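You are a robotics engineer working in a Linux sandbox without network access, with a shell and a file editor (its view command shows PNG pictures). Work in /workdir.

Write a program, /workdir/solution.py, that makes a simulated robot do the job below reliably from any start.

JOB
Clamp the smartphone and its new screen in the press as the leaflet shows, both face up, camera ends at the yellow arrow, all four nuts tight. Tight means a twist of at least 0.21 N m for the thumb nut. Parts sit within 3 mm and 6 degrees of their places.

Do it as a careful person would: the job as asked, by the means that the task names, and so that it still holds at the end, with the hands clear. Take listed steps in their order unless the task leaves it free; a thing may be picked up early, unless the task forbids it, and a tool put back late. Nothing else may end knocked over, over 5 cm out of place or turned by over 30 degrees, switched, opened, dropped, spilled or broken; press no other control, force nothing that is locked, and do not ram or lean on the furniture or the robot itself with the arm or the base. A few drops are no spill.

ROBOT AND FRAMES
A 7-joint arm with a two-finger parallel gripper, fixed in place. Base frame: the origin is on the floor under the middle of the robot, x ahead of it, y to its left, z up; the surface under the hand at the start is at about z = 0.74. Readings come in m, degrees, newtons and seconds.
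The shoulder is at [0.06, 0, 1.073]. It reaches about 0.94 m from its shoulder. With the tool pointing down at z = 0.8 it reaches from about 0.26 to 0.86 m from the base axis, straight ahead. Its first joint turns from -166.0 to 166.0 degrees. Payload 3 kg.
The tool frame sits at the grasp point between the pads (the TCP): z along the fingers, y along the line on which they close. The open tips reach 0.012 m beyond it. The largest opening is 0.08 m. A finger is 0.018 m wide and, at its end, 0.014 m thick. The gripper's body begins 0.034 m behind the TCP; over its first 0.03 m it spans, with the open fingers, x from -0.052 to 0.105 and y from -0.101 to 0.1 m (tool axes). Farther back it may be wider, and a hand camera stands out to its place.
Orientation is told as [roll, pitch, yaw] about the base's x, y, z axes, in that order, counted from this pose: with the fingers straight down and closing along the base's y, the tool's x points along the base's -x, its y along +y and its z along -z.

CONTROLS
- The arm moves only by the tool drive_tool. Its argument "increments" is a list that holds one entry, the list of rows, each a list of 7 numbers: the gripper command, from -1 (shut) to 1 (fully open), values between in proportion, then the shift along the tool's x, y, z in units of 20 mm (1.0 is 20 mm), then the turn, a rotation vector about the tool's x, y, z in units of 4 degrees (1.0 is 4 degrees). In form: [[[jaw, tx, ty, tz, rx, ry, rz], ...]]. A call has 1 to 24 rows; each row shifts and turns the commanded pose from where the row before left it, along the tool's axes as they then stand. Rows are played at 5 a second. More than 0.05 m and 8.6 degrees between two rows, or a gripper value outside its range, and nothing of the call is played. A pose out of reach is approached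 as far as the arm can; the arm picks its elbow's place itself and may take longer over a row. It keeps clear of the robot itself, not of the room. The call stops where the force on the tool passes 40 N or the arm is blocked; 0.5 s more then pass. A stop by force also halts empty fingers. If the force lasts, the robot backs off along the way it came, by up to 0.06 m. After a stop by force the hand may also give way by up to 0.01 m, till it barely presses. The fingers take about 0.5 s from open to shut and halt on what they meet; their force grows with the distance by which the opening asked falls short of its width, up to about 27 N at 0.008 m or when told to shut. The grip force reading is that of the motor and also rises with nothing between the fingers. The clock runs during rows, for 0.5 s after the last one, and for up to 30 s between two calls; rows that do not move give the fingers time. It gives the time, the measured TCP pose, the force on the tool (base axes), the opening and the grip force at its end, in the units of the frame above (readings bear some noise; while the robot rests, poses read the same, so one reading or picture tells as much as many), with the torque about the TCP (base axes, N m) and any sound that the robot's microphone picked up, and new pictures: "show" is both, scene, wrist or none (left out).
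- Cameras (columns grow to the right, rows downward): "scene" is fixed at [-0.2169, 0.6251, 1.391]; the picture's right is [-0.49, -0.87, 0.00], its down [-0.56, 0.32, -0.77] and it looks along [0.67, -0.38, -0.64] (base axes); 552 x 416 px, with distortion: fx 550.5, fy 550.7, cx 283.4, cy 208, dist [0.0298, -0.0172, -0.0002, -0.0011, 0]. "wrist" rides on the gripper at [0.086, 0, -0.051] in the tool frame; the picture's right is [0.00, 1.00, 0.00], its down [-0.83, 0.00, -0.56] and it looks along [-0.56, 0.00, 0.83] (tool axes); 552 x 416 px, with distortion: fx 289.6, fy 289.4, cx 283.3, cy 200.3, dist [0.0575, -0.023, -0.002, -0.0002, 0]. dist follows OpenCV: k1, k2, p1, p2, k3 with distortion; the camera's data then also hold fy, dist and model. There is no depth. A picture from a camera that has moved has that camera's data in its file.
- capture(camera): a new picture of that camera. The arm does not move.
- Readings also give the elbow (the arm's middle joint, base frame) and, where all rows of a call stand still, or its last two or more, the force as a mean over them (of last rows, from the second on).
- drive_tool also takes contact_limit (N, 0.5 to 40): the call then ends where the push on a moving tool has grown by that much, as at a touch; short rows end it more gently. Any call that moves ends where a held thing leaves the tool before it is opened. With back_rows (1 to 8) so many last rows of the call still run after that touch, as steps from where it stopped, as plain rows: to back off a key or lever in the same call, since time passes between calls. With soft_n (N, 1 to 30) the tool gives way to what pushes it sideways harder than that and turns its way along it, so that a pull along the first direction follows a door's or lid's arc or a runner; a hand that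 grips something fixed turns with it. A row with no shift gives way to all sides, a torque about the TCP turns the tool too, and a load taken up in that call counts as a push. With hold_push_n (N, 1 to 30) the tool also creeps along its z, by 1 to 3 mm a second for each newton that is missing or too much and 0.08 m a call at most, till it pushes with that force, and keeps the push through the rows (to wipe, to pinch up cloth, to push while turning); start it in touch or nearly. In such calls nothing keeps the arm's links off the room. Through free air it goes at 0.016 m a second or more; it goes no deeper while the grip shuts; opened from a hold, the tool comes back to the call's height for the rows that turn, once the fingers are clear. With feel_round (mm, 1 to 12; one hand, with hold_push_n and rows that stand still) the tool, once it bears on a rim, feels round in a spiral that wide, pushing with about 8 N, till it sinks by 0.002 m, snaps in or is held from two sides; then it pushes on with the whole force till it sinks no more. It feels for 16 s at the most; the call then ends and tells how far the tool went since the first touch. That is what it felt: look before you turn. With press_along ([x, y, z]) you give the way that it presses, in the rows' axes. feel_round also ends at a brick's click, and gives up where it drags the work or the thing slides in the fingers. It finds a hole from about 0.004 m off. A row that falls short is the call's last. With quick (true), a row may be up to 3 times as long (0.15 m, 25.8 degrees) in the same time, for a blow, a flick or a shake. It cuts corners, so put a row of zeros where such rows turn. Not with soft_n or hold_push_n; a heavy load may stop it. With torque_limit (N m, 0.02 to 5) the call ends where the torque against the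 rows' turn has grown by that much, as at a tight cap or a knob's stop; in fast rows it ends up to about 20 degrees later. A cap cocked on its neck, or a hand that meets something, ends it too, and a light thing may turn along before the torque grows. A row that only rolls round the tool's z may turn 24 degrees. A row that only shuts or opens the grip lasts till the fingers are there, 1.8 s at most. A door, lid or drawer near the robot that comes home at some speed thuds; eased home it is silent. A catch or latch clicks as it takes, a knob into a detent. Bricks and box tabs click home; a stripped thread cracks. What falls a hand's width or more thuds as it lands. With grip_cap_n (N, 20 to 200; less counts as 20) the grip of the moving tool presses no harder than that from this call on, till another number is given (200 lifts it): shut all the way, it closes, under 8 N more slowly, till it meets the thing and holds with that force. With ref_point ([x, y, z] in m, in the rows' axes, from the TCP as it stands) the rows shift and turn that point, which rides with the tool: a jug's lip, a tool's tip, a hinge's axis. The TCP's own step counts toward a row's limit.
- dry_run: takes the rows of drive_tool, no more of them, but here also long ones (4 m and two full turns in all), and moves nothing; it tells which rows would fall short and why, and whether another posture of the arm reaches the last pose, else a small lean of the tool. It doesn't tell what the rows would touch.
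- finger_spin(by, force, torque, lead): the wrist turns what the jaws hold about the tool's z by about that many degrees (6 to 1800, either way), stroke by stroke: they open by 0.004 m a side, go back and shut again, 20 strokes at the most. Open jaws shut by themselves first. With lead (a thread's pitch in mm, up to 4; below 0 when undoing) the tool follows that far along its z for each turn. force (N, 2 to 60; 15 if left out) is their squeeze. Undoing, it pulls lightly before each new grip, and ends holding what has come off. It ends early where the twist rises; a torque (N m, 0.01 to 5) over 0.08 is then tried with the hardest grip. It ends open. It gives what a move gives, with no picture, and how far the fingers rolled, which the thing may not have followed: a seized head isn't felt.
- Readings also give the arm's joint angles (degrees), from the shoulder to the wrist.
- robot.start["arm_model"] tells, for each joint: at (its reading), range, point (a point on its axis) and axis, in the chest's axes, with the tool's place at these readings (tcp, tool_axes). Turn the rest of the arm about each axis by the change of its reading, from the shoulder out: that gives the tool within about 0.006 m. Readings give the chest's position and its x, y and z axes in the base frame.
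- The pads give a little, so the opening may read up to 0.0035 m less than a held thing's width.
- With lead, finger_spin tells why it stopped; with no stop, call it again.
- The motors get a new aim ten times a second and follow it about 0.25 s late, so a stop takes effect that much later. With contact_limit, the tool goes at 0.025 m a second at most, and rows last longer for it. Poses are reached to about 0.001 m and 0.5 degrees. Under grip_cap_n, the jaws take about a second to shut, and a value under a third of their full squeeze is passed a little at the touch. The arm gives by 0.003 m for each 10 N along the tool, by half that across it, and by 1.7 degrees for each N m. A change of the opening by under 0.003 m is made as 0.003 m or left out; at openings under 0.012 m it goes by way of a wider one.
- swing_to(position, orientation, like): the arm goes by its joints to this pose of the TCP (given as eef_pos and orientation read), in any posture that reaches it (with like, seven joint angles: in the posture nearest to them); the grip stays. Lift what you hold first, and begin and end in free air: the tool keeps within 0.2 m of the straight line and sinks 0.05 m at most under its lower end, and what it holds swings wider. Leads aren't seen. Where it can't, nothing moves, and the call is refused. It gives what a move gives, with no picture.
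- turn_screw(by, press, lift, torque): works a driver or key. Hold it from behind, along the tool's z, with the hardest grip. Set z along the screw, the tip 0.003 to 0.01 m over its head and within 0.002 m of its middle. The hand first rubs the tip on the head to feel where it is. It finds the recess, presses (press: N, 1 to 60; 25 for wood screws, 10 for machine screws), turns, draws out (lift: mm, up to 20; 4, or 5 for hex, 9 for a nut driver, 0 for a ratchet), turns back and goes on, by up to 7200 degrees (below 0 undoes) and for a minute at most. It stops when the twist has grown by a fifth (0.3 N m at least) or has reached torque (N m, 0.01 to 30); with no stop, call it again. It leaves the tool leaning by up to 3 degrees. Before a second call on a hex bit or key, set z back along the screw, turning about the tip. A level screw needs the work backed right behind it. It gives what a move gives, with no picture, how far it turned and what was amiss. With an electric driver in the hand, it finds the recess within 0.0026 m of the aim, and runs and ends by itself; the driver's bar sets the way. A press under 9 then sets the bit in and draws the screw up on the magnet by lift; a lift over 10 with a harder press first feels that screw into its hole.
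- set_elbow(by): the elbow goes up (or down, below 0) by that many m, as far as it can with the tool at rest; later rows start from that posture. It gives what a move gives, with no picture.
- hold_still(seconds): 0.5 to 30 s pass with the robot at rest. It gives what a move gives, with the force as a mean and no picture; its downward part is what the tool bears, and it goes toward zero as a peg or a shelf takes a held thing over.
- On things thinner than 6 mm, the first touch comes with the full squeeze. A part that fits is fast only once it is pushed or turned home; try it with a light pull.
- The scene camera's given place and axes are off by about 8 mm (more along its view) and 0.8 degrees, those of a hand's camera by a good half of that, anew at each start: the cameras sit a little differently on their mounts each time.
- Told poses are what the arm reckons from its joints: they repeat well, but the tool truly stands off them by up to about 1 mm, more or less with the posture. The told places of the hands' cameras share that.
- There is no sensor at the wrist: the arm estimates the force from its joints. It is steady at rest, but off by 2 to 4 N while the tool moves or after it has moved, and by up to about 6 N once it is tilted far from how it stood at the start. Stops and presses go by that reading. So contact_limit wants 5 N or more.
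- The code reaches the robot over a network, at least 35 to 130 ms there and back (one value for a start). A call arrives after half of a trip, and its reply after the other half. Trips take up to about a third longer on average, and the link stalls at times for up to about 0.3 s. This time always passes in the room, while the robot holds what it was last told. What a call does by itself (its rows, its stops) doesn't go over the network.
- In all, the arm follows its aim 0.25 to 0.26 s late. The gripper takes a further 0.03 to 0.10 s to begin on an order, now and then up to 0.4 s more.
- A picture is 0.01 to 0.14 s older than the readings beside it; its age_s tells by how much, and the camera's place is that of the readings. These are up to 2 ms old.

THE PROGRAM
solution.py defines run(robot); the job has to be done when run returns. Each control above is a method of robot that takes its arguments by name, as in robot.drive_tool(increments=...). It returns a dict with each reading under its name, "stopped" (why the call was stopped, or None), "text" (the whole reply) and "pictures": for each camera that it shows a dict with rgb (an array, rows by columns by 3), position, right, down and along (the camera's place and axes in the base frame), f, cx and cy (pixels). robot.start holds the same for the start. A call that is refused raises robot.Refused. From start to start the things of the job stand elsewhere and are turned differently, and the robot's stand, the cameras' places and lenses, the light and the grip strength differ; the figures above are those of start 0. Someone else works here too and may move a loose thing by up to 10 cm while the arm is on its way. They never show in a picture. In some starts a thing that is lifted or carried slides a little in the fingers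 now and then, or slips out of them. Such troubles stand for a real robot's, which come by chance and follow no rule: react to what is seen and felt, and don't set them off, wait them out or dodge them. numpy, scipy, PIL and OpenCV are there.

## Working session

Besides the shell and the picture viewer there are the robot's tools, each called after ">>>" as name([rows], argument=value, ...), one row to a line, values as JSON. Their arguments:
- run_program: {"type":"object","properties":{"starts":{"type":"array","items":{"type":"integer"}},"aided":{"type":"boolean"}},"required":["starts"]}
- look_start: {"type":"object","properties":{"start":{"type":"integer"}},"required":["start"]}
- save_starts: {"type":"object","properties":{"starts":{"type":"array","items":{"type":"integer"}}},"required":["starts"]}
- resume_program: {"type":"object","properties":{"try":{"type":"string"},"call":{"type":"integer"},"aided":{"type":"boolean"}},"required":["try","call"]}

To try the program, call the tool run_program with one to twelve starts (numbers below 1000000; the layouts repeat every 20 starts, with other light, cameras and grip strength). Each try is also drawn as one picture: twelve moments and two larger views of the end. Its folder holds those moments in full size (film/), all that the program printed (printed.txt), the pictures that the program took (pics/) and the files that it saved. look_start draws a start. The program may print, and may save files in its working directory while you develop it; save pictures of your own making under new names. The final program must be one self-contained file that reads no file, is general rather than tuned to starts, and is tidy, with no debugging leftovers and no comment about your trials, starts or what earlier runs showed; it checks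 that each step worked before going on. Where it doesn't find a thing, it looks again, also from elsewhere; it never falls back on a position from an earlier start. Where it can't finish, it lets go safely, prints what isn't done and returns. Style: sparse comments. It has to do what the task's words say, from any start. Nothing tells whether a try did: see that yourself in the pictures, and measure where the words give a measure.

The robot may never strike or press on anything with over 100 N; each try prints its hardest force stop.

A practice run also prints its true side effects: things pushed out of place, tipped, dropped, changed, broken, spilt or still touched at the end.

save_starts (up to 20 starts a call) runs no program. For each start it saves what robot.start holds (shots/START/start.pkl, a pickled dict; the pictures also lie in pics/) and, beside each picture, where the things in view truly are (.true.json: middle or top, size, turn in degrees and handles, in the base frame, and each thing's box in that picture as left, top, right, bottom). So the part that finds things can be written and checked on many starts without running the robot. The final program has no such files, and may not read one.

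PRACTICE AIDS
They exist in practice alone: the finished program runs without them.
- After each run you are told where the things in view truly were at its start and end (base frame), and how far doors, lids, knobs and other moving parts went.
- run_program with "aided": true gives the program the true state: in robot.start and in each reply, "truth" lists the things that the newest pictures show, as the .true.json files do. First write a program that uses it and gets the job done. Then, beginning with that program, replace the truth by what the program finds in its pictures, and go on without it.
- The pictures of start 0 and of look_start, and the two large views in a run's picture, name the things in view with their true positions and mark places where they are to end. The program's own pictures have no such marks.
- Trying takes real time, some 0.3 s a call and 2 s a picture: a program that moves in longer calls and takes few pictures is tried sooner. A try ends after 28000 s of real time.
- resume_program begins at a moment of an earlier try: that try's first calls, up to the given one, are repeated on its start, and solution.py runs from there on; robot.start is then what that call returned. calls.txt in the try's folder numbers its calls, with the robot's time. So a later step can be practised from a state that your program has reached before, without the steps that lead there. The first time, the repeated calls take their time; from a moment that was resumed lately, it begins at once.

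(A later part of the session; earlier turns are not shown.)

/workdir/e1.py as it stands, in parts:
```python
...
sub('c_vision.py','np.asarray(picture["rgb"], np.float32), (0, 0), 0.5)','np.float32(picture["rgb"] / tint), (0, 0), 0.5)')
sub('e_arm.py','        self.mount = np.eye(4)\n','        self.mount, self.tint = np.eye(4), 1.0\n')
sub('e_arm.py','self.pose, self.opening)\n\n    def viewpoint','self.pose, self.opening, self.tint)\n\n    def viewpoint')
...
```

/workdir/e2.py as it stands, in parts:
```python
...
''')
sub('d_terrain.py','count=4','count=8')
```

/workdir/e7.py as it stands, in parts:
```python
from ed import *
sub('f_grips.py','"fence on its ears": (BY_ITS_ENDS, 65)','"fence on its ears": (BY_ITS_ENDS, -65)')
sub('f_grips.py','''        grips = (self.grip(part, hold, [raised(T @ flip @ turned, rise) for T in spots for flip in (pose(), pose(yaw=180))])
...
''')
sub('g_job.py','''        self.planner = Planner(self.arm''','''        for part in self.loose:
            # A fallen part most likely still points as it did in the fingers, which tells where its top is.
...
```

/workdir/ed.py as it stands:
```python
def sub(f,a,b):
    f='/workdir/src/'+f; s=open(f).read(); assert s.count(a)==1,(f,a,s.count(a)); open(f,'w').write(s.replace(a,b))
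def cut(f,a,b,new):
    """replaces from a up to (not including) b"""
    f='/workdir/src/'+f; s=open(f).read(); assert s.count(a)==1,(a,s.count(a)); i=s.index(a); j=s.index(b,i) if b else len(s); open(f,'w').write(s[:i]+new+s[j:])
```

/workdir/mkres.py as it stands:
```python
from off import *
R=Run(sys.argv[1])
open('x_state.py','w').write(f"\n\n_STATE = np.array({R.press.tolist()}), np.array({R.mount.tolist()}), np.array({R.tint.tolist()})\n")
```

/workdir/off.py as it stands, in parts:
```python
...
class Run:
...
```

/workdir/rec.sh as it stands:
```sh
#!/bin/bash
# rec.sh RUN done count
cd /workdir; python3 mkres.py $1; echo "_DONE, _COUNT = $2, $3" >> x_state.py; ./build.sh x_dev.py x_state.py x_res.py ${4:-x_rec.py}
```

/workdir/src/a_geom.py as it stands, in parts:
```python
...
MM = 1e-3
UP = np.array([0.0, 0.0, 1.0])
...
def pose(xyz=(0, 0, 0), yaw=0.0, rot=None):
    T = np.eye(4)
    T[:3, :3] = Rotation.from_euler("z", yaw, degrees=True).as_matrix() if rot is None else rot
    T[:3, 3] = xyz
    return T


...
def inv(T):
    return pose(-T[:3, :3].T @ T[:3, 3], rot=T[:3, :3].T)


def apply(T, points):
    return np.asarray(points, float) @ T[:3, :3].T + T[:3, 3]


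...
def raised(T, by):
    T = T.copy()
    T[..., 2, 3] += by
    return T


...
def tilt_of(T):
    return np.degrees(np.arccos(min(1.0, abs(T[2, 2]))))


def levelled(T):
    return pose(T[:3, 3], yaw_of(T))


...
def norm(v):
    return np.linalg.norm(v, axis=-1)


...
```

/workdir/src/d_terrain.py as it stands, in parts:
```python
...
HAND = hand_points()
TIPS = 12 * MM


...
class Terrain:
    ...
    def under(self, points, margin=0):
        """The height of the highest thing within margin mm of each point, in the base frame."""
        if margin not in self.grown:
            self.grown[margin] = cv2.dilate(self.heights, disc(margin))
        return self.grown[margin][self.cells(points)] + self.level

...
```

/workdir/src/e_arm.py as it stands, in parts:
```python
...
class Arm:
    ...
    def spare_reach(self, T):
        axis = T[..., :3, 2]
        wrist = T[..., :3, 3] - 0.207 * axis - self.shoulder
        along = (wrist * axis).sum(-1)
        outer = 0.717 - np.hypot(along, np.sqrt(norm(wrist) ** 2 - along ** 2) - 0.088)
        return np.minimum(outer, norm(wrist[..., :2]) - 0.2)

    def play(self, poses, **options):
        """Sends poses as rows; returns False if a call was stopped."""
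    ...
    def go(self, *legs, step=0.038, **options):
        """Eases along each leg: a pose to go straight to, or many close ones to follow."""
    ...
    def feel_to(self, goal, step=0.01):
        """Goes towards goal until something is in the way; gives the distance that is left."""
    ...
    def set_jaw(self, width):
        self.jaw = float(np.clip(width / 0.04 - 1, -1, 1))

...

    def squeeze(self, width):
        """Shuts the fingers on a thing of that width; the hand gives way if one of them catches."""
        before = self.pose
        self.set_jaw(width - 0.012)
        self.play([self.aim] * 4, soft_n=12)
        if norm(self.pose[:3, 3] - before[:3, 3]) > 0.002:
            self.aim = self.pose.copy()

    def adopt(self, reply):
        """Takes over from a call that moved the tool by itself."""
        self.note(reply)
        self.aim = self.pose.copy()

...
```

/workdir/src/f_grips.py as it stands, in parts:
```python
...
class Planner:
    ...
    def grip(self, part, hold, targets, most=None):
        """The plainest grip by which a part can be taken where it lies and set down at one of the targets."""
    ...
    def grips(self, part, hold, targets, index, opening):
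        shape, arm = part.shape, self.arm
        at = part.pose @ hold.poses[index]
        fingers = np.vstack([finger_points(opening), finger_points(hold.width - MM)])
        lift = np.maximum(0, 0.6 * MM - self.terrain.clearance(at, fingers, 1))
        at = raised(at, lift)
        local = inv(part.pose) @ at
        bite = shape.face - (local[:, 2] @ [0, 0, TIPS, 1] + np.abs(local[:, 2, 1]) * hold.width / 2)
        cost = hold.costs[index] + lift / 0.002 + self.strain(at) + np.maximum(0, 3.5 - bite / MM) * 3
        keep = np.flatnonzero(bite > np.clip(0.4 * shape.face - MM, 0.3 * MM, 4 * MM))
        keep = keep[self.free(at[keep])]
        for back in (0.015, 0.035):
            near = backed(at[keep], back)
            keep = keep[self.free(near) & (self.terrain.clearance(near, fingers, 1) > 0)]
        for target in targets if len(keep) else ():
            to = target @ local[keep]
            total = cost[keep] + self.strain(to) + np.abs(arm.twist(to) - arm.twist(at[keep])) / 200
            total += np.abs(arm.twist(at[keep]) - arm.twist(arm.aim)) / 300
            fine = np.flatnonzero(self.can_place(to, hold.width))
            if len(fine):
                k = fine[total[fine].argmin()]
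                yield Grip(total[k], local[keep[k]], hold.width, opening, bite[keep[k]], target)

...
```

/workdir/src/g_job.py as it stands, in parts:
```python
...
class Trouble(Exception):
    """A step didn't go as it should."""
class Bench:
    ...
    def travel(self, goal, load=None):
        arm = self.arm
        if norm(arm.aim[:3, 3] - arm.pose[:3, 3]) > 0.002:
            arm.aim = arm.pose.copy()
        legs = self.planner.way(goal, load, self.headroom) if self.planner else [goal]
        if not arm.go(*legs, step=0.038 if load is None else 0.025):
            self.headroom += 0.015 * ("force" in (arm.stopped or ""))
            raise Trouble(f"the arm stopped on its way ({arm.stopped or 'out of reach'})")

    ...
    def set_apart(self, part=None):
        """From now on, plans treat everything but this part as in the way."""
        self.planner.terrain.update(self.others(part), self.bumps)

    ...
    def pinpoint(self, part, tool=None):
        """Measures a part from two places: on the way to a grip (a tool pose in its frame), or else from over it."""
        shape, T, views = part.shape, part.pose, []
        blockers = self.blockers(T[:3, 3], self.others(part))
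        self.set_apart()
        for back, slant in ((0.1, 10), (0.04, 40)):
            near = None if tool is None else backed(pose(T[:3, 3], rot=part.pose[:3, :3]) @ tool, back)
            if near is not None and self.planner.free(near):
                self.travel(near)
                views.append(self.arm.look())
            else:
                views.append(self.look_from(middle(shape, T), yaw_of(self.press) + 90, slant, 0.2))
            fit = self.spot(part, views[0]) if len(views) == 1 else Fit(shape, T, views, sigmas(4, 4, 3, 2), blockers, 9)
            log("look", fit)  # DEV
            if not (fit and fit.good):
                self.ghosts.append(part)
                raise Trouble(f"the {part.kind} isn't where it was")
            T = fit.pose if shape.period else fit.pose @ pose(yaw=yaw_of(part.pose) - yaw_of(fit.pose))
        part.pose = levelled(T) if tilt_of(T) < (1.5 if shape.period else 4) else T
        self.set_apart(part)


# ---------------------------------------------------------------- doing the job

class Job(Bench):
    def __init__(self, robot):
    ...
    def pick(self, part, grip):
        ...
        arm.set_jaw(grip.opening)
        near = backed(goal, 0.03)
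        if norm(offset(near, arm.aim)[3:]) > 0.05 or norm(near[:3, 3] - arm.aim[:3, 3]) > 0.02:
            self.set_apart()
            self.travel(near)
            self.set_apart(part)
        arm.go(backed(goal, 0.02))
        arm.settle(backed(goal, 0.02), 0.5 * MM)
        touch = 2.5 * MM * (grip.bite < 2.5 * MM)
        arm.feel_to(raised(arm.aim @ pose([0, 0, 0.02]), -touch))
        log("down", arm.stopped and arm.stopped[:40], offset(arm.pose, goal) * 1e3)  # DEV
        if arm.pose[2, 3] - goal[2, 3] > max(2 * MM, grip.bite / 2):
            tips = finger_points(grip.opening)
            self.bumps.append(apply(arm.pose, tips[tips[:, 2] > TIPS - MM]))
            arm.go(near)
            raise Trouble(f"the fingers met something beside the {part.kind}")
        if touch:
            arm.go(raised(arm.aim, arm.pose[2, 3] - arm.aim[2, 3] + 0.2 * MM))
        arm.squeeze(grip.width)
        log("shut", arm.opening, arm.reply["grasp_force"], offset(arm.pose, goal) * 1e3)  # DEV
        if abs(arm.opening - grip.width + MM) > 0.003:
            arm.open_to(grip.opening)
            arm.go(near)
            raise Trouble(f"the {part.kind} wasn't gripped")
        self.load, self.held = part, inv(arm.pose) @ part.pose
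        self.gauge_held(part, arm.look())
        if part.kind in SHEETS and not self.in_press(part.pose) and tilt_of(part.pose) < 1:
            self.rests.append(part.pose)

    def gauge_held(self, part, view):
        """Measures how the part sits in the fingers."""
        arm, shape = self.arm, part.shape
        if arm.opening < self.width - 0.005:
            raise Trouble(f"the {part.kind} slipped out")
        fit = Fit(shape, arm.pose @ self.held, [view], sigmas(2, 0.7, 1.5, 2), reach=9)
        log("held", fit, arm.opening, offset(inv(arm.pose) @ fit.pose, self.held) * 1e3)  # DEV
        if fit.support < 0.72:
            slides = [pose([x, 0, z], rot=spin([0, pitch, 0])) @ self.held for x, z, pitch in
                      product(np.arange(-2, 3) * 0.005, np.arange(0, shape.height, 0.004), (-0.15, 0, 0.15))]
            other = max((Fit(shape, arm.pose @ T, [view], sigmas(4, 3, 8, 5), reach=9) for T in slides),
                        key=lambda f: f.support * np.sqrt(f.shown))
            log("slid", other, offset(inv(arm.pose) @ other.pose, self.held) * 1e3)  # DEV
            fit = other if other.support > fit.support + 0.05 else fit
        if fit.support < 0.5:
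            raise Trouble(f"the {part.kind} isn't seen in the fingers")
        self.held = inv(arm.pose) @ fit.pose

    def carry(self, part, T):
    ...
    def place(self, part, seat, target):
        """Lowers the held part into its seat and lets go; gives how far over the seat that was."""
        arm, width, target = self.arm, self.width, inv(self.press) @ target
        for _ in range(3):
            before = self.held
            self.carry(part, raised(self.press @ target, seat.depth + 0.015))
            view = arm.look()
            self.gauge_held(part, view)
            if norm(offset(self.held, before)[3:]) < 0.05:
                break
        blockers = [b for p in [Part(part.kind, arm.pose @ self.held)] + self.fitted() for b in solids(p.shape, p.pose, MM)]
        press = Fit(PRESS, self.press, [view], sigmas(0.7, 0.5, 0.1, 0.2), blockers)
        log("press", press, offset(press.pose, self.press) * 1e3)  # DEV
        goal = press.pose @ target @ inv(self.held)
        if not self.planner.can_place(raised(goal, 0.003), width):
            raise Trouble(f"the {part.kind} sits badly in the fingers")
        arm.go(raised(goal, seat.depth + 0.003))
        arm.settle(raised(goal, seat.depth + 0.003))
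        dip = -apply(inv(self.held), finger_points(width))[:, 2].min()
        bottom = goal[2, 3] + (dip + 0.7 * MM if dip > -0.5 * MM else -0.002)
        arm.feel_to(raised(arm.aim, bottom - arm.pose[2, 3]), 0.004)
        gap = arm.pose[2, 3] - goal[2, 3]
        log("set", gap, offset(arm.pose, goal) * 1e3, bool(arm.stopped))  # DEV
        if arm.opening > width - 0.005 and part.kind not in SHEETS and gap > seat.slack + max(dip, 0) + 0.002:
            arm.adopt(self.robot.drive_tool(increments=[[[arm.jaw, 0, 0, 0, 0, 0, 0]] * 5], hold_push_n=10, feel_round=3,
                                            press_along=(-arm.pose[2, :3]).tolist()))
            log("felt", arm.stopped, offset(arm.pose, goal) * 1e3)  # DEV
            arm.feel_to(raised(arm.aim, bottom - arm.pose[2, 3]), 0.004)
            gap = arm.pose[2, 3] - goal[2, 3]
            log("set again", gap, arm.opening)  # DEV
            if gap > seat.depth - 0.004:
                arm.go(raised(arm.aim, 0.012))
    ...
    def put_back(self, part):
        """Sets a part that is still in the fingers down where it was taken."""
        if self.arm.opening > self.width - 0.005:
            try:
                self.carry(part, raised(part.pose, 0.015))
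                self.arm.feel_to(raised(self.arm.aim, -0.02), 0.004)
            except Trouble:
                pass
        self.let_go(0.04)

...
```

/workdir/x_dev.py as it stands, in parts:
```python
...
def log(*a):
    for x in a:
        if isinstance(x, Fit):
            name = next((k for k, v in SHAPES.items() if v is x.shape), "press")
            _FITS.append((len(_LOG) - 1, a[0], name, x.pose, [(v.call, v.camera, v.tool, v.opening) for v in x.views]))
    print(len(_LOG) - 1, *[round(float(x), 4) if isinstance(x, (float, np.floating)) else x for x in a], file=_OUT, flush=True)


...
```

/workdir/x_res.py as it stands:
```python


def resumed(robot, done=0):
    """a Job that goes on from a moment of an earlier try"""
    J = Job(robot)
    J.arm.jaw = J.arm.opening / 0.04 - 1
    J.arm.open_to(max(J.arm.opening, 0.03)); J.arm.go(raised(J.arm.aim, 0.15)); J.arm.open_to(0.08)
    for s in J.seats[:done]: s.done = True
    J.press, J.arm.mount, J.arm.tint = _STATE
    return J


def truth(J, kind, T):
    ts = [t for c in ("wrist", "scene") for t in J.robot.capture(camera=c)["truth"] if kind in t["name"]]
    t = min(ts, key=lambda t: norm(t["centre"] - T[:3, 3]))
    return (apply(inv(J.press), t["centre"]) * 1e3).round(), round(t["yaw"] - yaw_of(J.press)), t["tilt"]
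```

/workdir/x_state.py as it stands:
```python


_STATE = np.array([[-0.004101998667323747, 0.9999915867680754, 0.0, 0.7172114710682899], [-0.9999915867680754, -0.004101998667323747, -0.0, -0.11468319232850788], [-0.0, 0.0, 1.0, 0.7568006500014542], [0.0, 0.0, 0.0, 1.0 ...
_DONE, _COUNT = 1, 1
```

View /workdir/v/a.png

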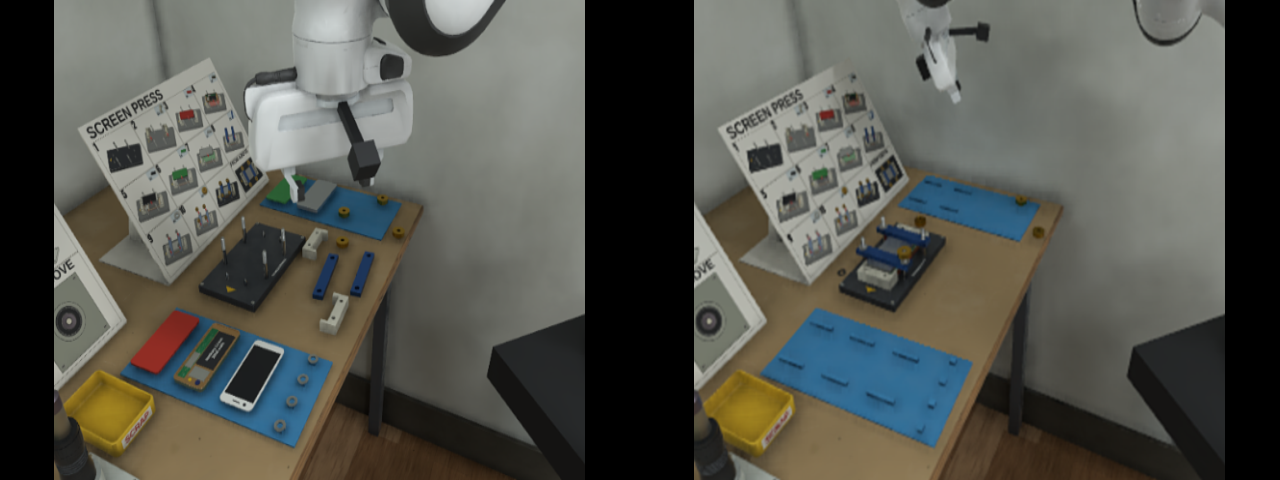

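```bash
cd /workdir && cat > e8.py <<'E'
from ed import *
cut('e_arm.py','    def squeeze(self','    def adopt(self','''    def squeeze(self, opening):
        """Shuts the fingers towards an opening; the hand gives way if one of them catches."""
        before = self.pose
        self.set_jaw(opening)
        self.play([self.aim] * 4, soft_n=12)
        if norm(self.pose[:3, 3] - before[:3, 3]) > 0.002:
            self.aim = self.pose.copy()

    def holds(self, width):
        return abs(self.opening - width + MM) < 0.003 and self.reply["grasp_force"] > 5

    def lift_elbow(self):
        """The elbow drifts sideways over many moves, and there may be a wall."""
        side = np.cross(UP, apply(self.pose, [0, 0, -WRIST]) - self.shoulder)
        if abs((self.reply["elbow"] - self.shoulder) @ side) > 0.05 * norm(side):
            self.adopt(self.robot.set_elbow(by=0.15))
            log("elbow", self.reply["elbow"], self.reply["joint angles"], self.reply["text"][-150:].replace("\\n", " "))  # DEV

''')
sub('e_arm.py','0.207 * axis','WRIST * axis')
sub('d_terrain.py','TIPS = 12 * MM\n','TIPS, WRIST = 12 * MM, 207 * MM\n')
sub('g_job.py','''        if norm(arm.aim[:3, 3] - arm.pose[:3, 3]) > 0.002:
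            arm.aim = arm.pose.copy()
''','''        if norm(arm.aim[:3, 3] - arm.pose[:3, 3]) > 0.0035:
            arm.aim = arm.pose.copy()
        if load is None:
            arm.lift_elbow()
''')
sub('g_job.py','''        touch = 2.5 * MM * (grip.bite < 2.5 * MM)
        arm.feel_to(raised(arm.aim @ pose([0, 0, 0.02]), -touch))
''','''        # A thin edge needs the fingertips down on the support, and jaws that don't snap over it if it slips.
        thin = grip.bite < 3.5 * MM
        arm.feel_to(raised(arm.aim @ pose([0, 0, 0.02]), -0.003 * thin))
''')
sub('g_job.py','''        if touch:
            arm.go(raised(arm.aim, arm.pose[2, 3] - arm.aim[2, 3] + 0.2 * MM))
        arm.squeeze(grip.width)
''','''        if thin and arm.stopped:
            arm.go(raised(arm.aim, -0.7 * MM))
        arm.squeeze(grip.width - (0.0045 if thin else 0.012))
''')
sub('g_job.py','if abs(arm.opening - grip.width + MM) > 0.003:','if not arm.holds(grip.width):')
sub('g_job.py','''        """Measures how the part sits in the fingers."""
        arm, shape = self.arm, part.shape
        if arm.opening < self.width - 0.005:
''','''        """Measures how the part sits in the fingers; gives False if the picture doesn't tell."""
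        arm, shape = self.arm, part.shape
        if not arm.holds(self.width):
''')
sub('g_job.py','''        if fit.support < 0.5:
            raise Trouble(f"the {part.kind} isn't seen in the fingers")
        self.held = inv(arm.pose) @ fit.pose
''','''        if fit.support > 0.5:
            self.held = inv(arm.pose) @ fit.pose
        return fit.support > 0.5
''')
sub('g_job.py','''            self.gauge_held(part, view)
            if norm''','''            if not self.gauge_held(part, view) and part.shape.period:
                raise Trouble(f"the {part.kind} isn't seen in the fingers")
            if norm''')
sub('g_job.py','if arm.opening > width - 0.005 and part.kind','if arm.holds(width) and part.kind')
sub('g_job.py','if self.arm.opening > self.width - 0.005:','if self.arm.holds(self.width):')
sub('g_job.py','''        part.pose = levelled(T) if tilt_of(T) < (1.5 if shape.period else 4) else T
        self.set_apart(part)
''','''        self.set_apart(part)
        if tilt_of(T) < (1.5 if shape.period else 4):
            above = T[2, 3] - self.planner.terrain.under(apply(T, shape.rim)).max()
            T = raised(levelled(T), -above * (abs(above) < 0.002))
        part.pose = T
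''')
sub('f_grips.py','np.clip(0.4 * shape.face - MM, 0.3 * MM, 4 * MM)','np.clip(0.4 * shape.face - MM, 0.9 * MM, 4 * MM)')
E
python3 e8.py; ./rec.sh 031_start72 9 2; python3 - <<'E'
from off import *
R=Run('031_start84'); print([ (f[0],f[1],(apply(inv(R.press),f[3][:3,3])*1e3).round()) for f in R.F if 540<f[0]<585 and f[2]=='washer'])
E
```

```text
[(576, 'found', array([-63.,  96., -18.])), (576, 'found', array([-70.,  85.,  -6.])), (578, 'look', array([-64.,  96., -18.])), (580, 'look', array([-64.,  96., -18.]))]
```

>>> resume_program(try="031_start72", call=460, aided=true)

```text
start 72: the program ran to its end; ended at 837 s after 41 calls; force stops 0; side effects: none; picture: runs/032_start72/film.png
truly, at the start (base frame, m): end fence middle [0.365, 0.345, 0.75], turned -62.0 degrees; end fence middle [0.511, 0.157, 0.75], turned -47.0 degrees; red silicone pad middle [0.44, 0.62, 0.753], turned -42.0 degrees; open smartphone middle [0.38, 0.555, 0.754], turned -42.0 degrees; new screen middle [0.32, 0.489, 0.752], turned -42.0 degrees; green foam pad middle [0.787, 0.246, 0.753], turned -46.0 degrees; pressure block middle [0.723, 0.184, 0.755], turned -46.0 degrees; clamp bar middle [0.404, 0.2, 0.745], turned 47.0 degrees; clamp bar middle [0.441, 0.266, 0.745], turned 46.0 degrees; washer middle [0.219, 0.471, 0.752], turned -42.0 degrees; washer middle [0.25, 0.443, 0.752], turned -42.0 degrees; washer middle [0.281, 0.414, 0.752], turned -42.0 degrees; washer middle [0.312, 0.386, 0.752], turned -42.0 degrees; thumb nut middle [0.581, 0.239, 0.747], turned 173.0 degrees; thumb nut middle [0.649, 0.106, 0.751], turned 23.0 degrees; thumb nut middle [0.541, 0.076, 0.75], turned -68.0 degrees
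truly, at the end (base frame, m): end fence middle [0.505, 0.438, 0.766], turned 135.0 degrees; end fence middle [0.599, 0.343, 0.766], turned -45.0 degrees; open smartphone middle [0.552, 0.391, 0.763], turned -45.0 degrees; green foam pad middle [0.552, 0.391, 0.771], turned -45.0 degrees; pressure block middle [0.553, 0.391, 0.777], turned -45.0 degrees; clamp bar middle [0.525, 0.418, 0.786], turned -45.0 degrees; clamp bar middle [0.58, 0.364, 0.786], turned -45.0 degrees; washer middle [0.491, 0.382, 0.792], turned -72.0 degrees; washer middle [0.588, 0.488, 0.741], turned -72.0 degrees; washer middle [0.615, 0.399, 0.792], turned -73.0 degrees; washer middle [0.312, 0.386, 0.752], turned -42.0 degrees; thumb nut middle [0.581, 0.239, 0.747], turned 173.0 degrees; leaflet middle [0.785, 0.477, 0.873], turned -44.0 degrees; parts mat middle [0.696, 0.159, 0.745], turned -46.0 degrees; parts mat middle [0.355, 0.527, 0.745], turned -42.0 degrees; scrap tray middle [0.302, 0.684, 0.754], turned -45.0 degrees
troubles: []
calls 42 real 65 robot 837.3
```

```bash
cd /workdir && grep -vE "found (red|phone|fence|green|block|bar|nut)" runs/032_start72/dev.txt | cut -c1-250 | head -50
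```

```text
5 elbow [0.281, 0.147, 1.263] [27.5, 40.4, 20.2, 83.5, -15.8, 58.3, 5.7] h, approached as far as the arm can: row 1 chest position: [0.0, 0.0001, 1.073] chest axes: [[1.0, 0.0001, 0.0], [-0.0001, 1.0, 0.0], [0.0, 0.0, 1.0]]
17 found washer <[280.4 414.5 750. ] yaw -45.1 tilt 0.2 sup 0.99 shown 1.00 paint 1.00>
17 found washer <[311.5 386.2 750.2] yaw -45.1 tilt 0.5 sup 0.99 shown 1.00 paint 1.00>
17 found washer <[587.4 489.4 738.3] yaw -45.1 tilt 1.1 sup 0.97 shown 0.79 paint 1.00>
17 found washer <[490.7 382.  792.8] yaw -45.1 tilt 0.8 sup 0.98 shown 0.71 paint 1.00>
17 found washer <[579.4 474.8 766.5] yaw -45.2 tilt 13.2 sup 0.87 shown 0.75 paint 1.00>
17 found washer <[574.8 466.8 782.3] yaw -45.4 tilt 17.2 sup 0.80 shown 0.69 paint 1.00>
17 found washer <[570.8 459.3 796.9] yaw -45.4 tilt 21.1 sup 0.72 shown 0.67 paint 1.00>
19 seated <[490.5 382.6 790.2] yaw -45.1 tilt 0.2 sup 1.00 shown 0.54 paint 1.00> [ 0.28  0.13  0.03 -2.26  1.34 -0.  ]
19 installed 0.0
21 look <[280.3 414.2 750.6] yaw -45.1 tilt 0.2 sup 1.00 shown 1.00 paint 1.00>
23 look <[280.2 414.2 750.7] yaw -45.1 tilt 0.3 sup 0.99 shown 1.00 paint 1.00>
23 == washer [ 0. 30.  5.  0.  0.  0.  9. 38. 50. 35.]
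27 down None [-0.01  0.07 -0.32  0.25  3.89 -3.46]
28 shut 0.0164 22.3 [-0.01 -0.03 -0.32  0.23  3.9   5.27]
29 held <[280.1 415.1 751.1] yaw -45.1 tilt 1.3 sup 0.98 shown 0.73 paint 1.00> 0.0164 [ -0.73   0.52  -0.35 -23.37  -1.93  -0.08]
32 held <[614.5 398.5 825.6] yaw -75.0 tilt 0.2 sup 0.86 shown 0.73 paint 1.00> 0.0164 [ 0.49 -0.16  0.09 -4.54  3.21 -0.08]
32 press <[552.4 390.8 755.2] yaw -45.0 tilt 0.1 sup 0.84 shown 0.30 paint 1.00> [-0.06  0.02  0.03 -0.59  0.98  2.51]
38 set 0.0048 [-0.31 -0.14  4.82  1.44  1.   -0.67] False
41 seated <[614.6 399.2 790.3] yaw -45.1 tilt 0.2 sup 0.74 shown 0.60 paint 1.00> [-0.12 -0.01  0.07 -3.97  0.29 -0.  ]
41 installed 0.0048
```

```bash
cd /workdir && ls && wc -l src/* && cat build.sh rec.sh
```

```text
__pycache__
ba.py
build.sh
crop.py
dev.py
dims.py
e1.py
e2.py
e3.py
e4.py
e5.py
e6.py
e7.py
e8.py
ed.py
lib0.py
mkres.py
mont.py
off.py
pics
rec.py
rec.sh
runs
shots
solution.py
src
start0
t1.py
t10.py
t11.py
t12.py
t13.py
t14.py
t15.py
t16.py
t17.py
t18.py
t19.py
t2.py
t20.py
t21.py
t22.py
t23.py
t24.py
t25.py
t3.py
t4.py
t5.py
t6.py
t7.py
t8.py
t9.py
tri.py
tz.py
v
x_dev.py
x_drop.py
x_extra.py
x_peek.py
x_probe.py
x_quick.py
x_rec.py
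x_res.py
x_spin.py
x_state.py
x_survey.py
  115 src/a_geom.py
  185 src/b_models.py
  254 src/c_vision.py
  143 src/d_terrain.py
  135 src/e_arm.py
  253 src/f_grips.py
  498 src/g_job.py
 1583 total
#!/bin/bash
# build.sh [extra files]: concatenates the sources
cd /workdir; cat src/[a-y]_*.py "$@" > solution.py; python3 -m py_compile solution.py
#!/bin/bash
# rec.sh RUN done count
cd /workdir; python3 mkres.py $1; echo "_DONE, _COUNT = $2, $3" >> x_state.py; ./build.sh x_dev.py x_state.py x_res.py ${4:-x_rec.py}
```

```bash
cd /workdir && cat src/e_arm.py src/f_grips.py
```

```text
# ---------------------------------------------------------------- moving

class Arm:
    """Moves the tool between absolute poses and keeps track of the commanded one."""

    def __init__(self, robot):
        self.robot = robot
        self.mount, self.tint = np.eye(4), 1.0
        self.note(robot.start)
        self.aim = self.pose.copy()
        self.jaw = 1.0
        self.shoulder = np.array(robot.start["chest position"]) + robot.start["arm_model"]["point"][0]
        self.told_mount = inv(self.pose) @ self.look().told

    def note(self, reply):
        self.reply = reply
        self.pose = read_pose(reply)
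        self.opening = reply["grip_width"]
        self.stopped = reply["stopped"]

    def bearing(self, T):
        return np.degrees(np.arctan2(T[..., 1, 3] - self.shoulder[1], T[..., 0, 3] - self.shoulder[0]))

    def twist(self, T):
        """The wrist's turn from the middle of its range, were the tool at T."""
        return wrap(tool_yaw(T) - self.bearing(T) - 45)

    def spare_reach(self, T):
        axis = T[..., :3, 2]
        wrist = T[..., :3, 3] - WRIST * axis - self.shoulder
        along = (wrist * axis).sum(-1)
        outer = 0.717 - np.hypot(along, np.sqrt(norm(wrist) ** 2 - along ** 2) - 0.088)
        return np.minimum(outer, norm(wrist[..., :2]) - 0.2)

    def play(self, poses, **options):
        """Sends poses as rows; returns False if a call was stopped."""
        for k in range(0, len(poses), 24):
            aims = [self.aim, *poses[k:k + 24]]
            steps = [offset(inv(a) @ b, np.eye(4)) for a, b in zip(aims, aims[1:])]
            rows = [[self.jaw, *(s[:3] / 0.02).tolist(), *(np.degrees(s[3:]) / 4).tolist()] for s in steps]
            self.note(self.robot.drive_tool(increments=[rows], **options))
            self.aim = aims[-1]
            error = offset(self.pose, self.aim)
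            if self.stopped or norm(error[:3]) > 0.006 or norm(error[3:]) > 0.06:
                self.aim = self.pose.copy()
                return False
        return True

    def between(self, start, goal, shares):
        """Poses at these shares of the way from start to goal, turning the wrist the way its range allows."""
        swing = wrap(tool_yaw(goal) - tool_yaw(start))
        if abs(swing) > 20:
            now = -45 - self.reply["joint angles"][6]
            swing = (self.twist(goal) - now - wrap(self.twist(start) - now)
                     + wrap(self.bearing(goal) - self.bearing(start)))
        swing = UP * np.radians(swing)
        lean = offset(pose(rot=spin(-swing)) @ goal, start)[3:]
        poses = np.tile(start, (len(shares), 1, 1))
        poses[:, :3, :3] = spin(np.outer(shares, swing)) @ spin(np.outer(shares, lean)) @ start[:3, :3]
        poses[:, :3, 3] += np.outer(shares, goal[:3, 3] - start[:3, 3])
        return poses

    def go(self, *legs, step=0.038, **options):
        """Eases along each leg: a pose to go straight to, or many close ones to follow."""
        rows = [self.aim]
        for leg in legs:
            poses = self.between(rows[-1], leg, np.linspace(0, 1, 400)) if leg.ndim == 2 else leg
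            effort = np.r_[0, np.cumsum(np.maximum(*strides(poses) / [[step], [7.2]]))]
            n = int(np.ceil(effort[-1] * 1.05))
            speeds = np.ones(1) if n < 2 else np.r_[0.5, np.ones(n - 1), 0.5]
            marks = np.searchsorted(effort, np.cumsum(speeds)[:-1] / speeds.sum() * effort[-1])
            rows += [*poses[marks], poses[-1], poses[-1]]
        return self.play(rows[1:-1], **options)

    def feel_to(self, goal, step=0.01):
        """Goes towards goal until something is in the way; gives the distance that is left."""
        left = np.inf
        for _ in range(4):
            arrived = self.go(goal, step=step, contact_limit=7)
            before, left = left, norm(goal[:3, 3] - self.pose[:3, 3])
            if arrived or left < 0.003 or left > before - 0.001:
                break
        return left

    def settle(self, goal, within=0.35 * MM):
        """Works off what the joints' friction leaves of the way to a nearby goal."""
        for _ in range(4):
            error = offset(goal, self.pose)
            if norm(error[:2]) < within and abs(error[2]) < 2 * within and norm(error[3:]) < 18 * within:
                break
            if norm(error[:3]) > 0.01 or norm(error[3:]) > 0.1 or not self.play([nudged(self.aim, 0.8 * error)]):
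                break

    def set_jaw(self, width):
        self.jaw = float(np.clip(width / 0.04 - 1, -1, 1))

    def open_to(self, width):
        self.set_jaw(width)
        self.play([self.aim] * 4)

    def squeeze(self, opening):
        """Shuts the fingers towards an opening; the hand gives way if one of them catches."""
        before = self.pose
        self.set_jaw(opening)
        self.play([self.aim] * 4, soft_n=12)
        if norm(self.pose[:3, 3] - before[:3, 3]) > 0.002:
            self.aim = self.pose.copy()

    def holds(self, width):
        return abs(self.opening - width + MM) < 0.003 and self.reply["grasp_force"] > 5

    def lift_elbow(self):
        """The elbow drifts sideways over many moves, and there may be a wall."""
        side = np.cross(UP, apply(self.pose, [0, 0, -WRIST]) - self.shoulder)
        if abs((self.reply["elbow"] - self.shoulder) @ side) > 0.05 * norm(side):
            self.adopt(self.robot.set_elbow(by=0.15))
            log("elbow", self.reply["elbow"], self.reply["joint angles"], self.reply["text"][-150:].replace("\n", " "))  # DEV

    def adopt(self, reply):
        """Takes over from a call that moved the tool by itself."""
        self.note(reply)
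        self.aim = self.pose.copy()

    def look(self):
        picture = self.robot.capture(camera="wrist")["pictures"]["wrist"]
        return View(picture, self.mount, self.pose, self.opening, self.tint)

    def viewpoint(self, target, yaw, slant, distance):
        """The tool pose from which the camera sees target from that far, slant degrees off the vertical."""
        along = self.told_mount[:3, 2]
        T = tool_pose((0, 0, 0), yaw, np.degrees(np.arctan2(-along[0], along[2])) - slant)
        camera = T @ self.told_mount
        return shifted(T, target - distance * camera[:3, 2] - camera[:3, 3])



# ---------------------------------------------------------------- the job, and ways to hold its parts

class Part:
    def __init__(self, kind, T):
        self.kind, self.shape, self.pose = kind, SHAPES[kind], T
        self.name = kind.split(" on ")[0]


class Seat:
    """A part's place in the press (mm). Its guides begin at the height entry; it may come to rest slack too high."""

    def __init__(self, kind, x, y, z, entry, yaw=0, slack=0):
        self.kind, self.shape = kind, SHAPES[kind]
        self.pose, self.depth, self.slack = pose(np.array([x, y, z]) * MM, yaw), entry - z * MM, slack * MM
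        self.done = False


def leaflet_steps():
    sheets = zip(SHEETS, (0, 4, 11, 13, 17))
    return ([Seat("fence", -72, 0, 0, PIN_TOP), Seat("fence", 72, 0, 0, PIN_TOP, 180)]
            + [Seat(kind, 0, 0, z, SHAPES["fence"].height) for kind, z in sheets]
            + [Seat("bar", x, 0, 25, STUD_TOP) for x in (-38, 38)]
            + [Seat("washer", x, y, 35, STUD_TOP) for x, y in STUDS]
            + [Seat("nut", x, y, 37, STUD_TOP, slack=8) for x, y in STUDS])


class Hold:
    """The ways to grip a kind of part, plainest first, as tool poses in its frame.

    In mm: its width, the fingertips' heights over its underside, and how far off its middle they may be.
    """

    def __init__(self, width, tips, yaws, span=0, roll=8, pitches=range(-30, 31, 5), gaps=(6, 3.5, 1.5)):
        self.width, self.yaws = width * MM, yaws
        alongs = np.linspace(-span, span, 2 * round(span / 6) + 1)
        options = np.meshgrid(yaws, alongs, pitches, np.arange(-roll, roll + 1, 2), gaps, tips)
        yaw, along, pitch, roll, gap, tip = np.reshape(options, (6, -1))
        cost = np.abs(along) / 12 + np.abs(pitch) / 5 + np.abs(roll) / 1.5 + (6 - gap) ** 2 / 5 + (tip - tips[0]) / 3
        height = tip - width / 2 * np.abs(np.sin(np.radians(roll)))
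        poses = backed(tool_pose((heading(yaw) * along[:, None] + UP * height[:, None]) * MM, yaw, pitch, roll), TIPS)
        order = np.argsort(cost, kind="stable")
        self.poses, self.costs, self.openings = poses[order], cost[order], (width + 2 * gap[order]) * MM


SHEETS = ("red pad", "phone", "screen", "green pad", "block")
ROUND = np.arange(0, 360, 15)
HOLDS = {
    "fence": Hold(19, (5, 12), (90, 270), 18),
    "red pad": Hold(59, (-1,), (0, 180), 48),
    "phone": Hold(59, (0,), (0, 180), 48),
    "screen": Hold(59, (-2,), (0, 180), 48),
    "green pad": Hold(59, (-1,), (0, 180), 48),
    "block": Hold(59, (0,), (0, 180), 48),
    "bar": Hold(22, (1.5,), (90, 270), 54, 14),
    "washer": Hold(18, (-3,), ROUND, roll=0),
    "nut": Hold(28, (2.5,), ROUND),
    "fence on its ears": Hold(20, (17, 24), (90, 270), 30),
    "fence on its back": Hold(20, (4, 10), (90, 270), 30),
    "bar on its edge": Hold(10, (12,), (90, 270), 48),
}
# How a fallen part is held to turn it over, and by how many degrees about its length it is turned before it is let go.
BY_ITS_ENDS = Hold(76, (10,), (0, 180), roll=0, pitches=range(-50, 51, 5), gaps=(2,))
RIGHTING = {"fence on its ears": (BY_ITS_ENDS, -65), "fence on its back": (BY_ITS_ENDS, 65),
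            "bar on its edge": (HOLDS["bar on its edge"], 35)}
RESTS = {**dict.fromkeys((*SHEETS, "washer"), 11 * MM), "nut": 2 * MM}
SPREAD = 0.03

Grip = namedtuple("Grip", "cost pose width opening bite target")


class Planner:
    """Chooses grips, shoves and ways that are in reach and keep the hand off everything else."""

    RING = np.array([(-180, 0, 0), (-150, -110, 0), (-50, -110, 0), (50, -110, 0), (150, -110, 0),
                     (180, 0, 0), (140, 95, 0), (40, 95, 0), (-40, 95, 0), (-140, 95, 0)]) * MM

    def __init__(self, arm, terrain, press, rests):
        self.arm, self.terrain, self.press, self.rests = arm, terrain, press, rests

    def free(self, poses):
        return (self.arm.spare_reach(poses) > 0) & (self.terrain.clearance(poses, HAND, 3) > 3 * MM)

    def roomy(self, T):
        return self.terrain.clearance(T, np.vstack([HAND, finger_points(0.06)]), 10) > 0.015

    def strain(self, poses):
        return np.maximum(np.abs(self.arm.twist(poses)) - 90, 0) / 30

    def can_place(self, poses, width):
        return self.free(poses) & (self.terrain.clearance(poses, finger_points(width + 0.006), 1) > -0.01)

    def plan(self, part, seat):
        """A grip that takes a part to its seat; failing a good one, to a place from where that will go better."""
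        if part.kind in RIGHTING:
            return self.righting(part, self.spots(part.shape)) or self.relay(part, seat)
        direct = self.direct(part, seat)
        if direct and direct.cost < 8:
            return direct
        relay = self.relay(part, seat)
        return relay if relay and (not direct or relay.cost + 4 < direct.cost) else direct

    def direct(self, part, seat, most=None):
        return self.grip(part, HOLDS[part.kind], part.shape.alike([self.press @ seat.pose]), most)

    def relay(self, part, seat):
        """A grip that takes a part to free rails or a bare spot, where it can be had with a plain one."""
        def handy(places):
            parts = [Part(part.kind, T) for T in part.shape.alike(places)]
            if part.kind in RIGHTING:
                return [p.pose for p in parts if self.righting(p, [p.pose])]
            return [p.pose for p in parts if getattr(self.direct(p, seat, 400), "cost", np.inf) < 10]

        rests = self.rests + [levelled(part.pose) @ pose([x, y, 0]) for x, y in product((-0.014, 0.014), (-0.01, 0, 0.01))]
        rests = [T for T in rests if part.kind in SHEETS and 0 < self.terrain.clearance(T, part.shape.rim, 8) < 0.014
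                 and T[2, 3] < self.press[2, 3]]
        return self.grip(part, HOLDS[part.kind], handy(rests) or handy(self.spots(part.shape)))

    def spots(self, shape):
        places = [pose(xyz, yaw_of(self.press) + yaw)
                  for xyz in self.terrain.bare_spots() for yaw in range(0, shape.period or 1, 45)]
        return [T for T in places if self.terrain.clearance(T, shape.rim, 20) > -MM][:12]

    def righting(self, part, spots):
        hold, angle = RIGHTING[part.kind]
        turned = pose(rot=spin([0, np.radians(angle), 0]))
        turned[:3, 3] = -apply(turned, middle(part.shape, np.eye(4))) * [1, 0, 0] - UP * apply(turned, part.shape.rim)[:, 2].min()
        grips = (self.grip(part, hold, [raised(T @ turned, rise) for T in part.shape.alike(spots)]) for rise in (0, 0.01, 0.02))
        return next(filter(None, grips), None)

    def grip(self, part, hold, targets, most=None):
        """The plainest grip by which a part can be taken where it lies and set down at one of the targets."""
        best = None
        for first in range(0, most or len(hold.poses), 400) if targets else ():
            if best and best.cost <= hold.costs[first]:
                break
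            for opening in np.unique(hold.openings):
                index = first + np.flatnonzero(hold.openings[first:first + 400] == opening)
                best = min(filter(None, [best, *self.grips(part, hold, targets, index, opening)]), key=lambda g: g.cost, default=None)
        return best

    def grips(self, part, hold, targets, index, opening):
        shape, arm = part.shape, self.arm
        at = part.pose @ hold.poses[index]
        fingers = np.vstack([finger_points(opening), finger_points(hold.width - MM)])
        lift = np.maximum(0, 0.6 * MM - self.terrain.clearance(at, fingers, 1))
        at = raised(at, lift)
        local = inv(part.pose) @ at
        bite = shape.face - (local[:, 2] @ [0, 0, TIPS, 1] + np.abs(local[:, 2, 1]) * hold.width / 2)
        cost = hold.costs[index] + lift / 0.002 + self.strain(at) + np.maximum(0, 3.5 - bite / MM) * 3
        keep = np.flatnonzero(bite > np.clip(0.4 * shape.face - MM, 0.9 * MM, 4 * MM))
        keep = keep[self.free(at[keep])]
        for back in (0.015, 0.035):
            near = backed(at[keep], back)
            keep = keep[self.free(near) & (self.terrain.clearance(near, fingers, 1) > 0)]
        for target in targets if len(keep) else ():
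            to = target @ local[keep]
            total = cost[keep] + self.strain(to) + np.abs(arm.twist(to) - arm.twist(at[keep])) / 200
            total += np.abs(arm.twist(at[keep]) - arm.twist(arm.aim)) / 300
            fine = np.flatnonzero(self.can_place(to, hold.width))
            if len(fine):
                k = fine[total[fine].argmin()]
                yield Grip(total[k], local[keep[k]], hold.width, opening, bite[keep[k]], target)

    def touches(self, part):
        """Tool poses that push a sheet by an edge, with the ways that they push, or that drag another part by its top."""
        shape, sheet = part.shape, part.kind in SHEETS
        yaws = (0, 90, 180, 270) if sheet else np.add(HOLDS[part.kind].yaws, 90)
        options = np.meshgrid(yaws, range(-40, 41, 5), *(((-1, 1), range(-3, 4)) if sheet else (0, 0)))
        yaw, pitch, side, aside = np.reshape(options, (4, -1))
        ways = heading(yaw) * side[:, None]
        tips = ways * ((ways @ shape.rim.T).min(1) - 0.009)[:, None] + heading(yaw + 90) * aside[:, None] * shape.rim.max(0) / 5
        tips[:, 2] = (MM if sheet else shape.face) + 0.009 * np.abs(np.sin(np.radians(pitch)))
        return backed(tool_pose(tips, yaw, pitch), TIPS), ways, np.abs(pitch) / 5 + np.abs(aside)

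    def shove(self, part, seat):
        """Tool poses that slide a part towards the nearest place where it can be gripped; a sheet stays on its rails."""
        shape, terrain, start, sheet = part.shape, self.terrain, levelled(part.pose), part.kind in SHEETS
        touches, ways, costs = self.touches(part)
        firsts = touches.copy()
        firsts[:, :3, 3] -= 0.005 * ways
        fingers = finger_points(SPREAD * bool(shape.period))
        steps = [(i, j, 0) for i, j in product((-1, 0, 1), repeat=2)] + [(0, 0, -1), (0, 0, 1)] * bool(shape.period)
        queue, seen = [(0, (0, 0, 0), [], costs)], {(0, 0, 0)}
        while queue and len(seen) < 4000:
            length, node, path, costs = heappop(queue)
            T = start @ pose(np.r_[node[:2], 0] * (0.004 if sheet else 0.01), 10 * node[2])
            rim = apply(T, shape.rim)
            if path and not ((terrain.under(rim, 2) < T[2, 3] + 2.5 * MM) & terrain.top[terrain.cells(rim)]).all():
                continue
            poses = T @ (touches if path else firsts)
            costs = np.where(self.free(poses) & (terrain.clearance(poses, fingers, 1) > -0.5 * MM), costs, np.inf)
            if costs.min() == np.inf or (sheet and length > 4):
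                continue
            if path and all(self.can_take(Part(part.kind, nudged(T, share * offset(T, path[-1]))), seat) for share in (0, -0.25, 0.25)):
                k = (costs + self.strain(poses)).argmin()
                return np.array([start @ firsts[k], *((path + [T])[1:14] @ touches[k])])
            for step in steps:
                after, fits = tuple(np.add(node, step)), ~ways.any(1) | (norm(ways - step) < 0.1)
                if after not in seen and fits.any():
                    seen.add(after)
                    heappush(queue, (length + norm(step), after, path + [T], np.where(fits, costs, np.inf)))
        return None

    def can_take(self, part, seat):
        if part.kind in SHEETS:
            grip = self.plan(part, seat)
            return grip and grip.bite > 0.4 * part.shape.face
        return self.grip(part, HOLDS[part.kind], [part.pose], 800) if part.kind in RIGHTING else self.direct(part, seat, 800)

    def way(self, goal, load, headroom):
        """Legs to goal that clear everything. A load is taken by the way that keeps it lowest, lest it fall."""
        start = self.arm.aim
        ring = list(apply(self.press, self.RING))
        pairs = list(zip(ring, ring[1:] + ring[:1]))
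        best = None
        for vias in [[], [(start[:3, 3] + goal[:3, 3]) / 2], *([p] for p in ring), *pairs, *(p[::-1] for p in pairs)]:
            corners = np.array([start[:3, 3], *vias, goal[:3, 3]])
            run = np.r_[0, np.cumsum(norm(np.diff(corners[:, :2], axis=0)) + 1e-6)]
            plans = [(corners, run / run[-1])]
            if vias:
                plans += [(corners, np.minimum(run / run[-2], 1)),
                          (np.insert(corners, 1, corners[1], 0), np.r_[0, 0, np.ones(len(vias) + 1)])]
            for corners, shares in plans:
                cost, poses = self.traverse(start, goal, corners, shares, load, headroom)
                if not best or cost < best[0]:
                    best = cost, poses
            if load is None and best[1][:, 2, 3].max() < max(start[2, 3], goal[2, 3]) + 0.08 and best[0] < 1e4:
                break
        return best[1][0], best[1], goal

    def traverse(self, start, goal, corners, shares, load, headroom):
        """Close poses through corners, with these shares of the turn done at them, just over the terrain."""
        turn = strides(self.arm.between(start, goal, np.linspace(0, 1, 9)))[1].sum()
        steps = np.maximum(norm(np.diff(corners[:, :2], axis=0)) / 0.005, np.diff(shares) * turn / 1.4)
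        marks = np.r_[0, np.cumsum(np.ceil(steps + 1e-6))]
        index = np.arange(marks[-1] + 1)
        poses = self.arm.between(start, goal, np.interp(index, marks, shares))
        poses[:, :3, 3] = np.c_[np.interp(index, marks, corners[:, 0]), np.interp(index, marks, corners[:, 1]), 0 * index]
        low = np.vstack([finger_points(self.arm.opening), *([] if load is None else [load])])
        need = headroom - np.minimum(self.terrain.clearance(poses, HAND, 3), self.terrain.clearance(poses, low, 6))
        need = np.maximum(need, self.terrain.level + 0.022 - (low @ poses[:, 2, :3].T).min(0))
        if load is None:
            need = np.maximum(need, np.linspace(start[2, 3], goal[2, 3], len(index)))
        need[[0, -1]] = np.maximum(need[[0, -1]], [start[2, 3], goal[2, 3]])
        poses[:, 2, 3] = (need - 0.008 * np.maximum(np.abs(index - index[:, None]) - 2, 0)).max(1)
        cost = len(index) + np.abs(np.diff(np.r_[start[2, 3], poses[:, 2, 3], goal[2, 3]])).sum() / 0.005
        if load is not None:
            points = load @ np.swapaxes(poses[:, :3, :3], 1, 2) + poses[:, None, :3, 3]
            heights = np.array([points[..., 2].min(1), self.terrain.under(points, 6).max(1)]) - self.terrain.level
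            cost += ((heights / [[0.04], [0.025]]) ** 2).sum()
        return cost + 1e4 * (self.arm.spare_reach(poses).min() < -0.002), poses
```

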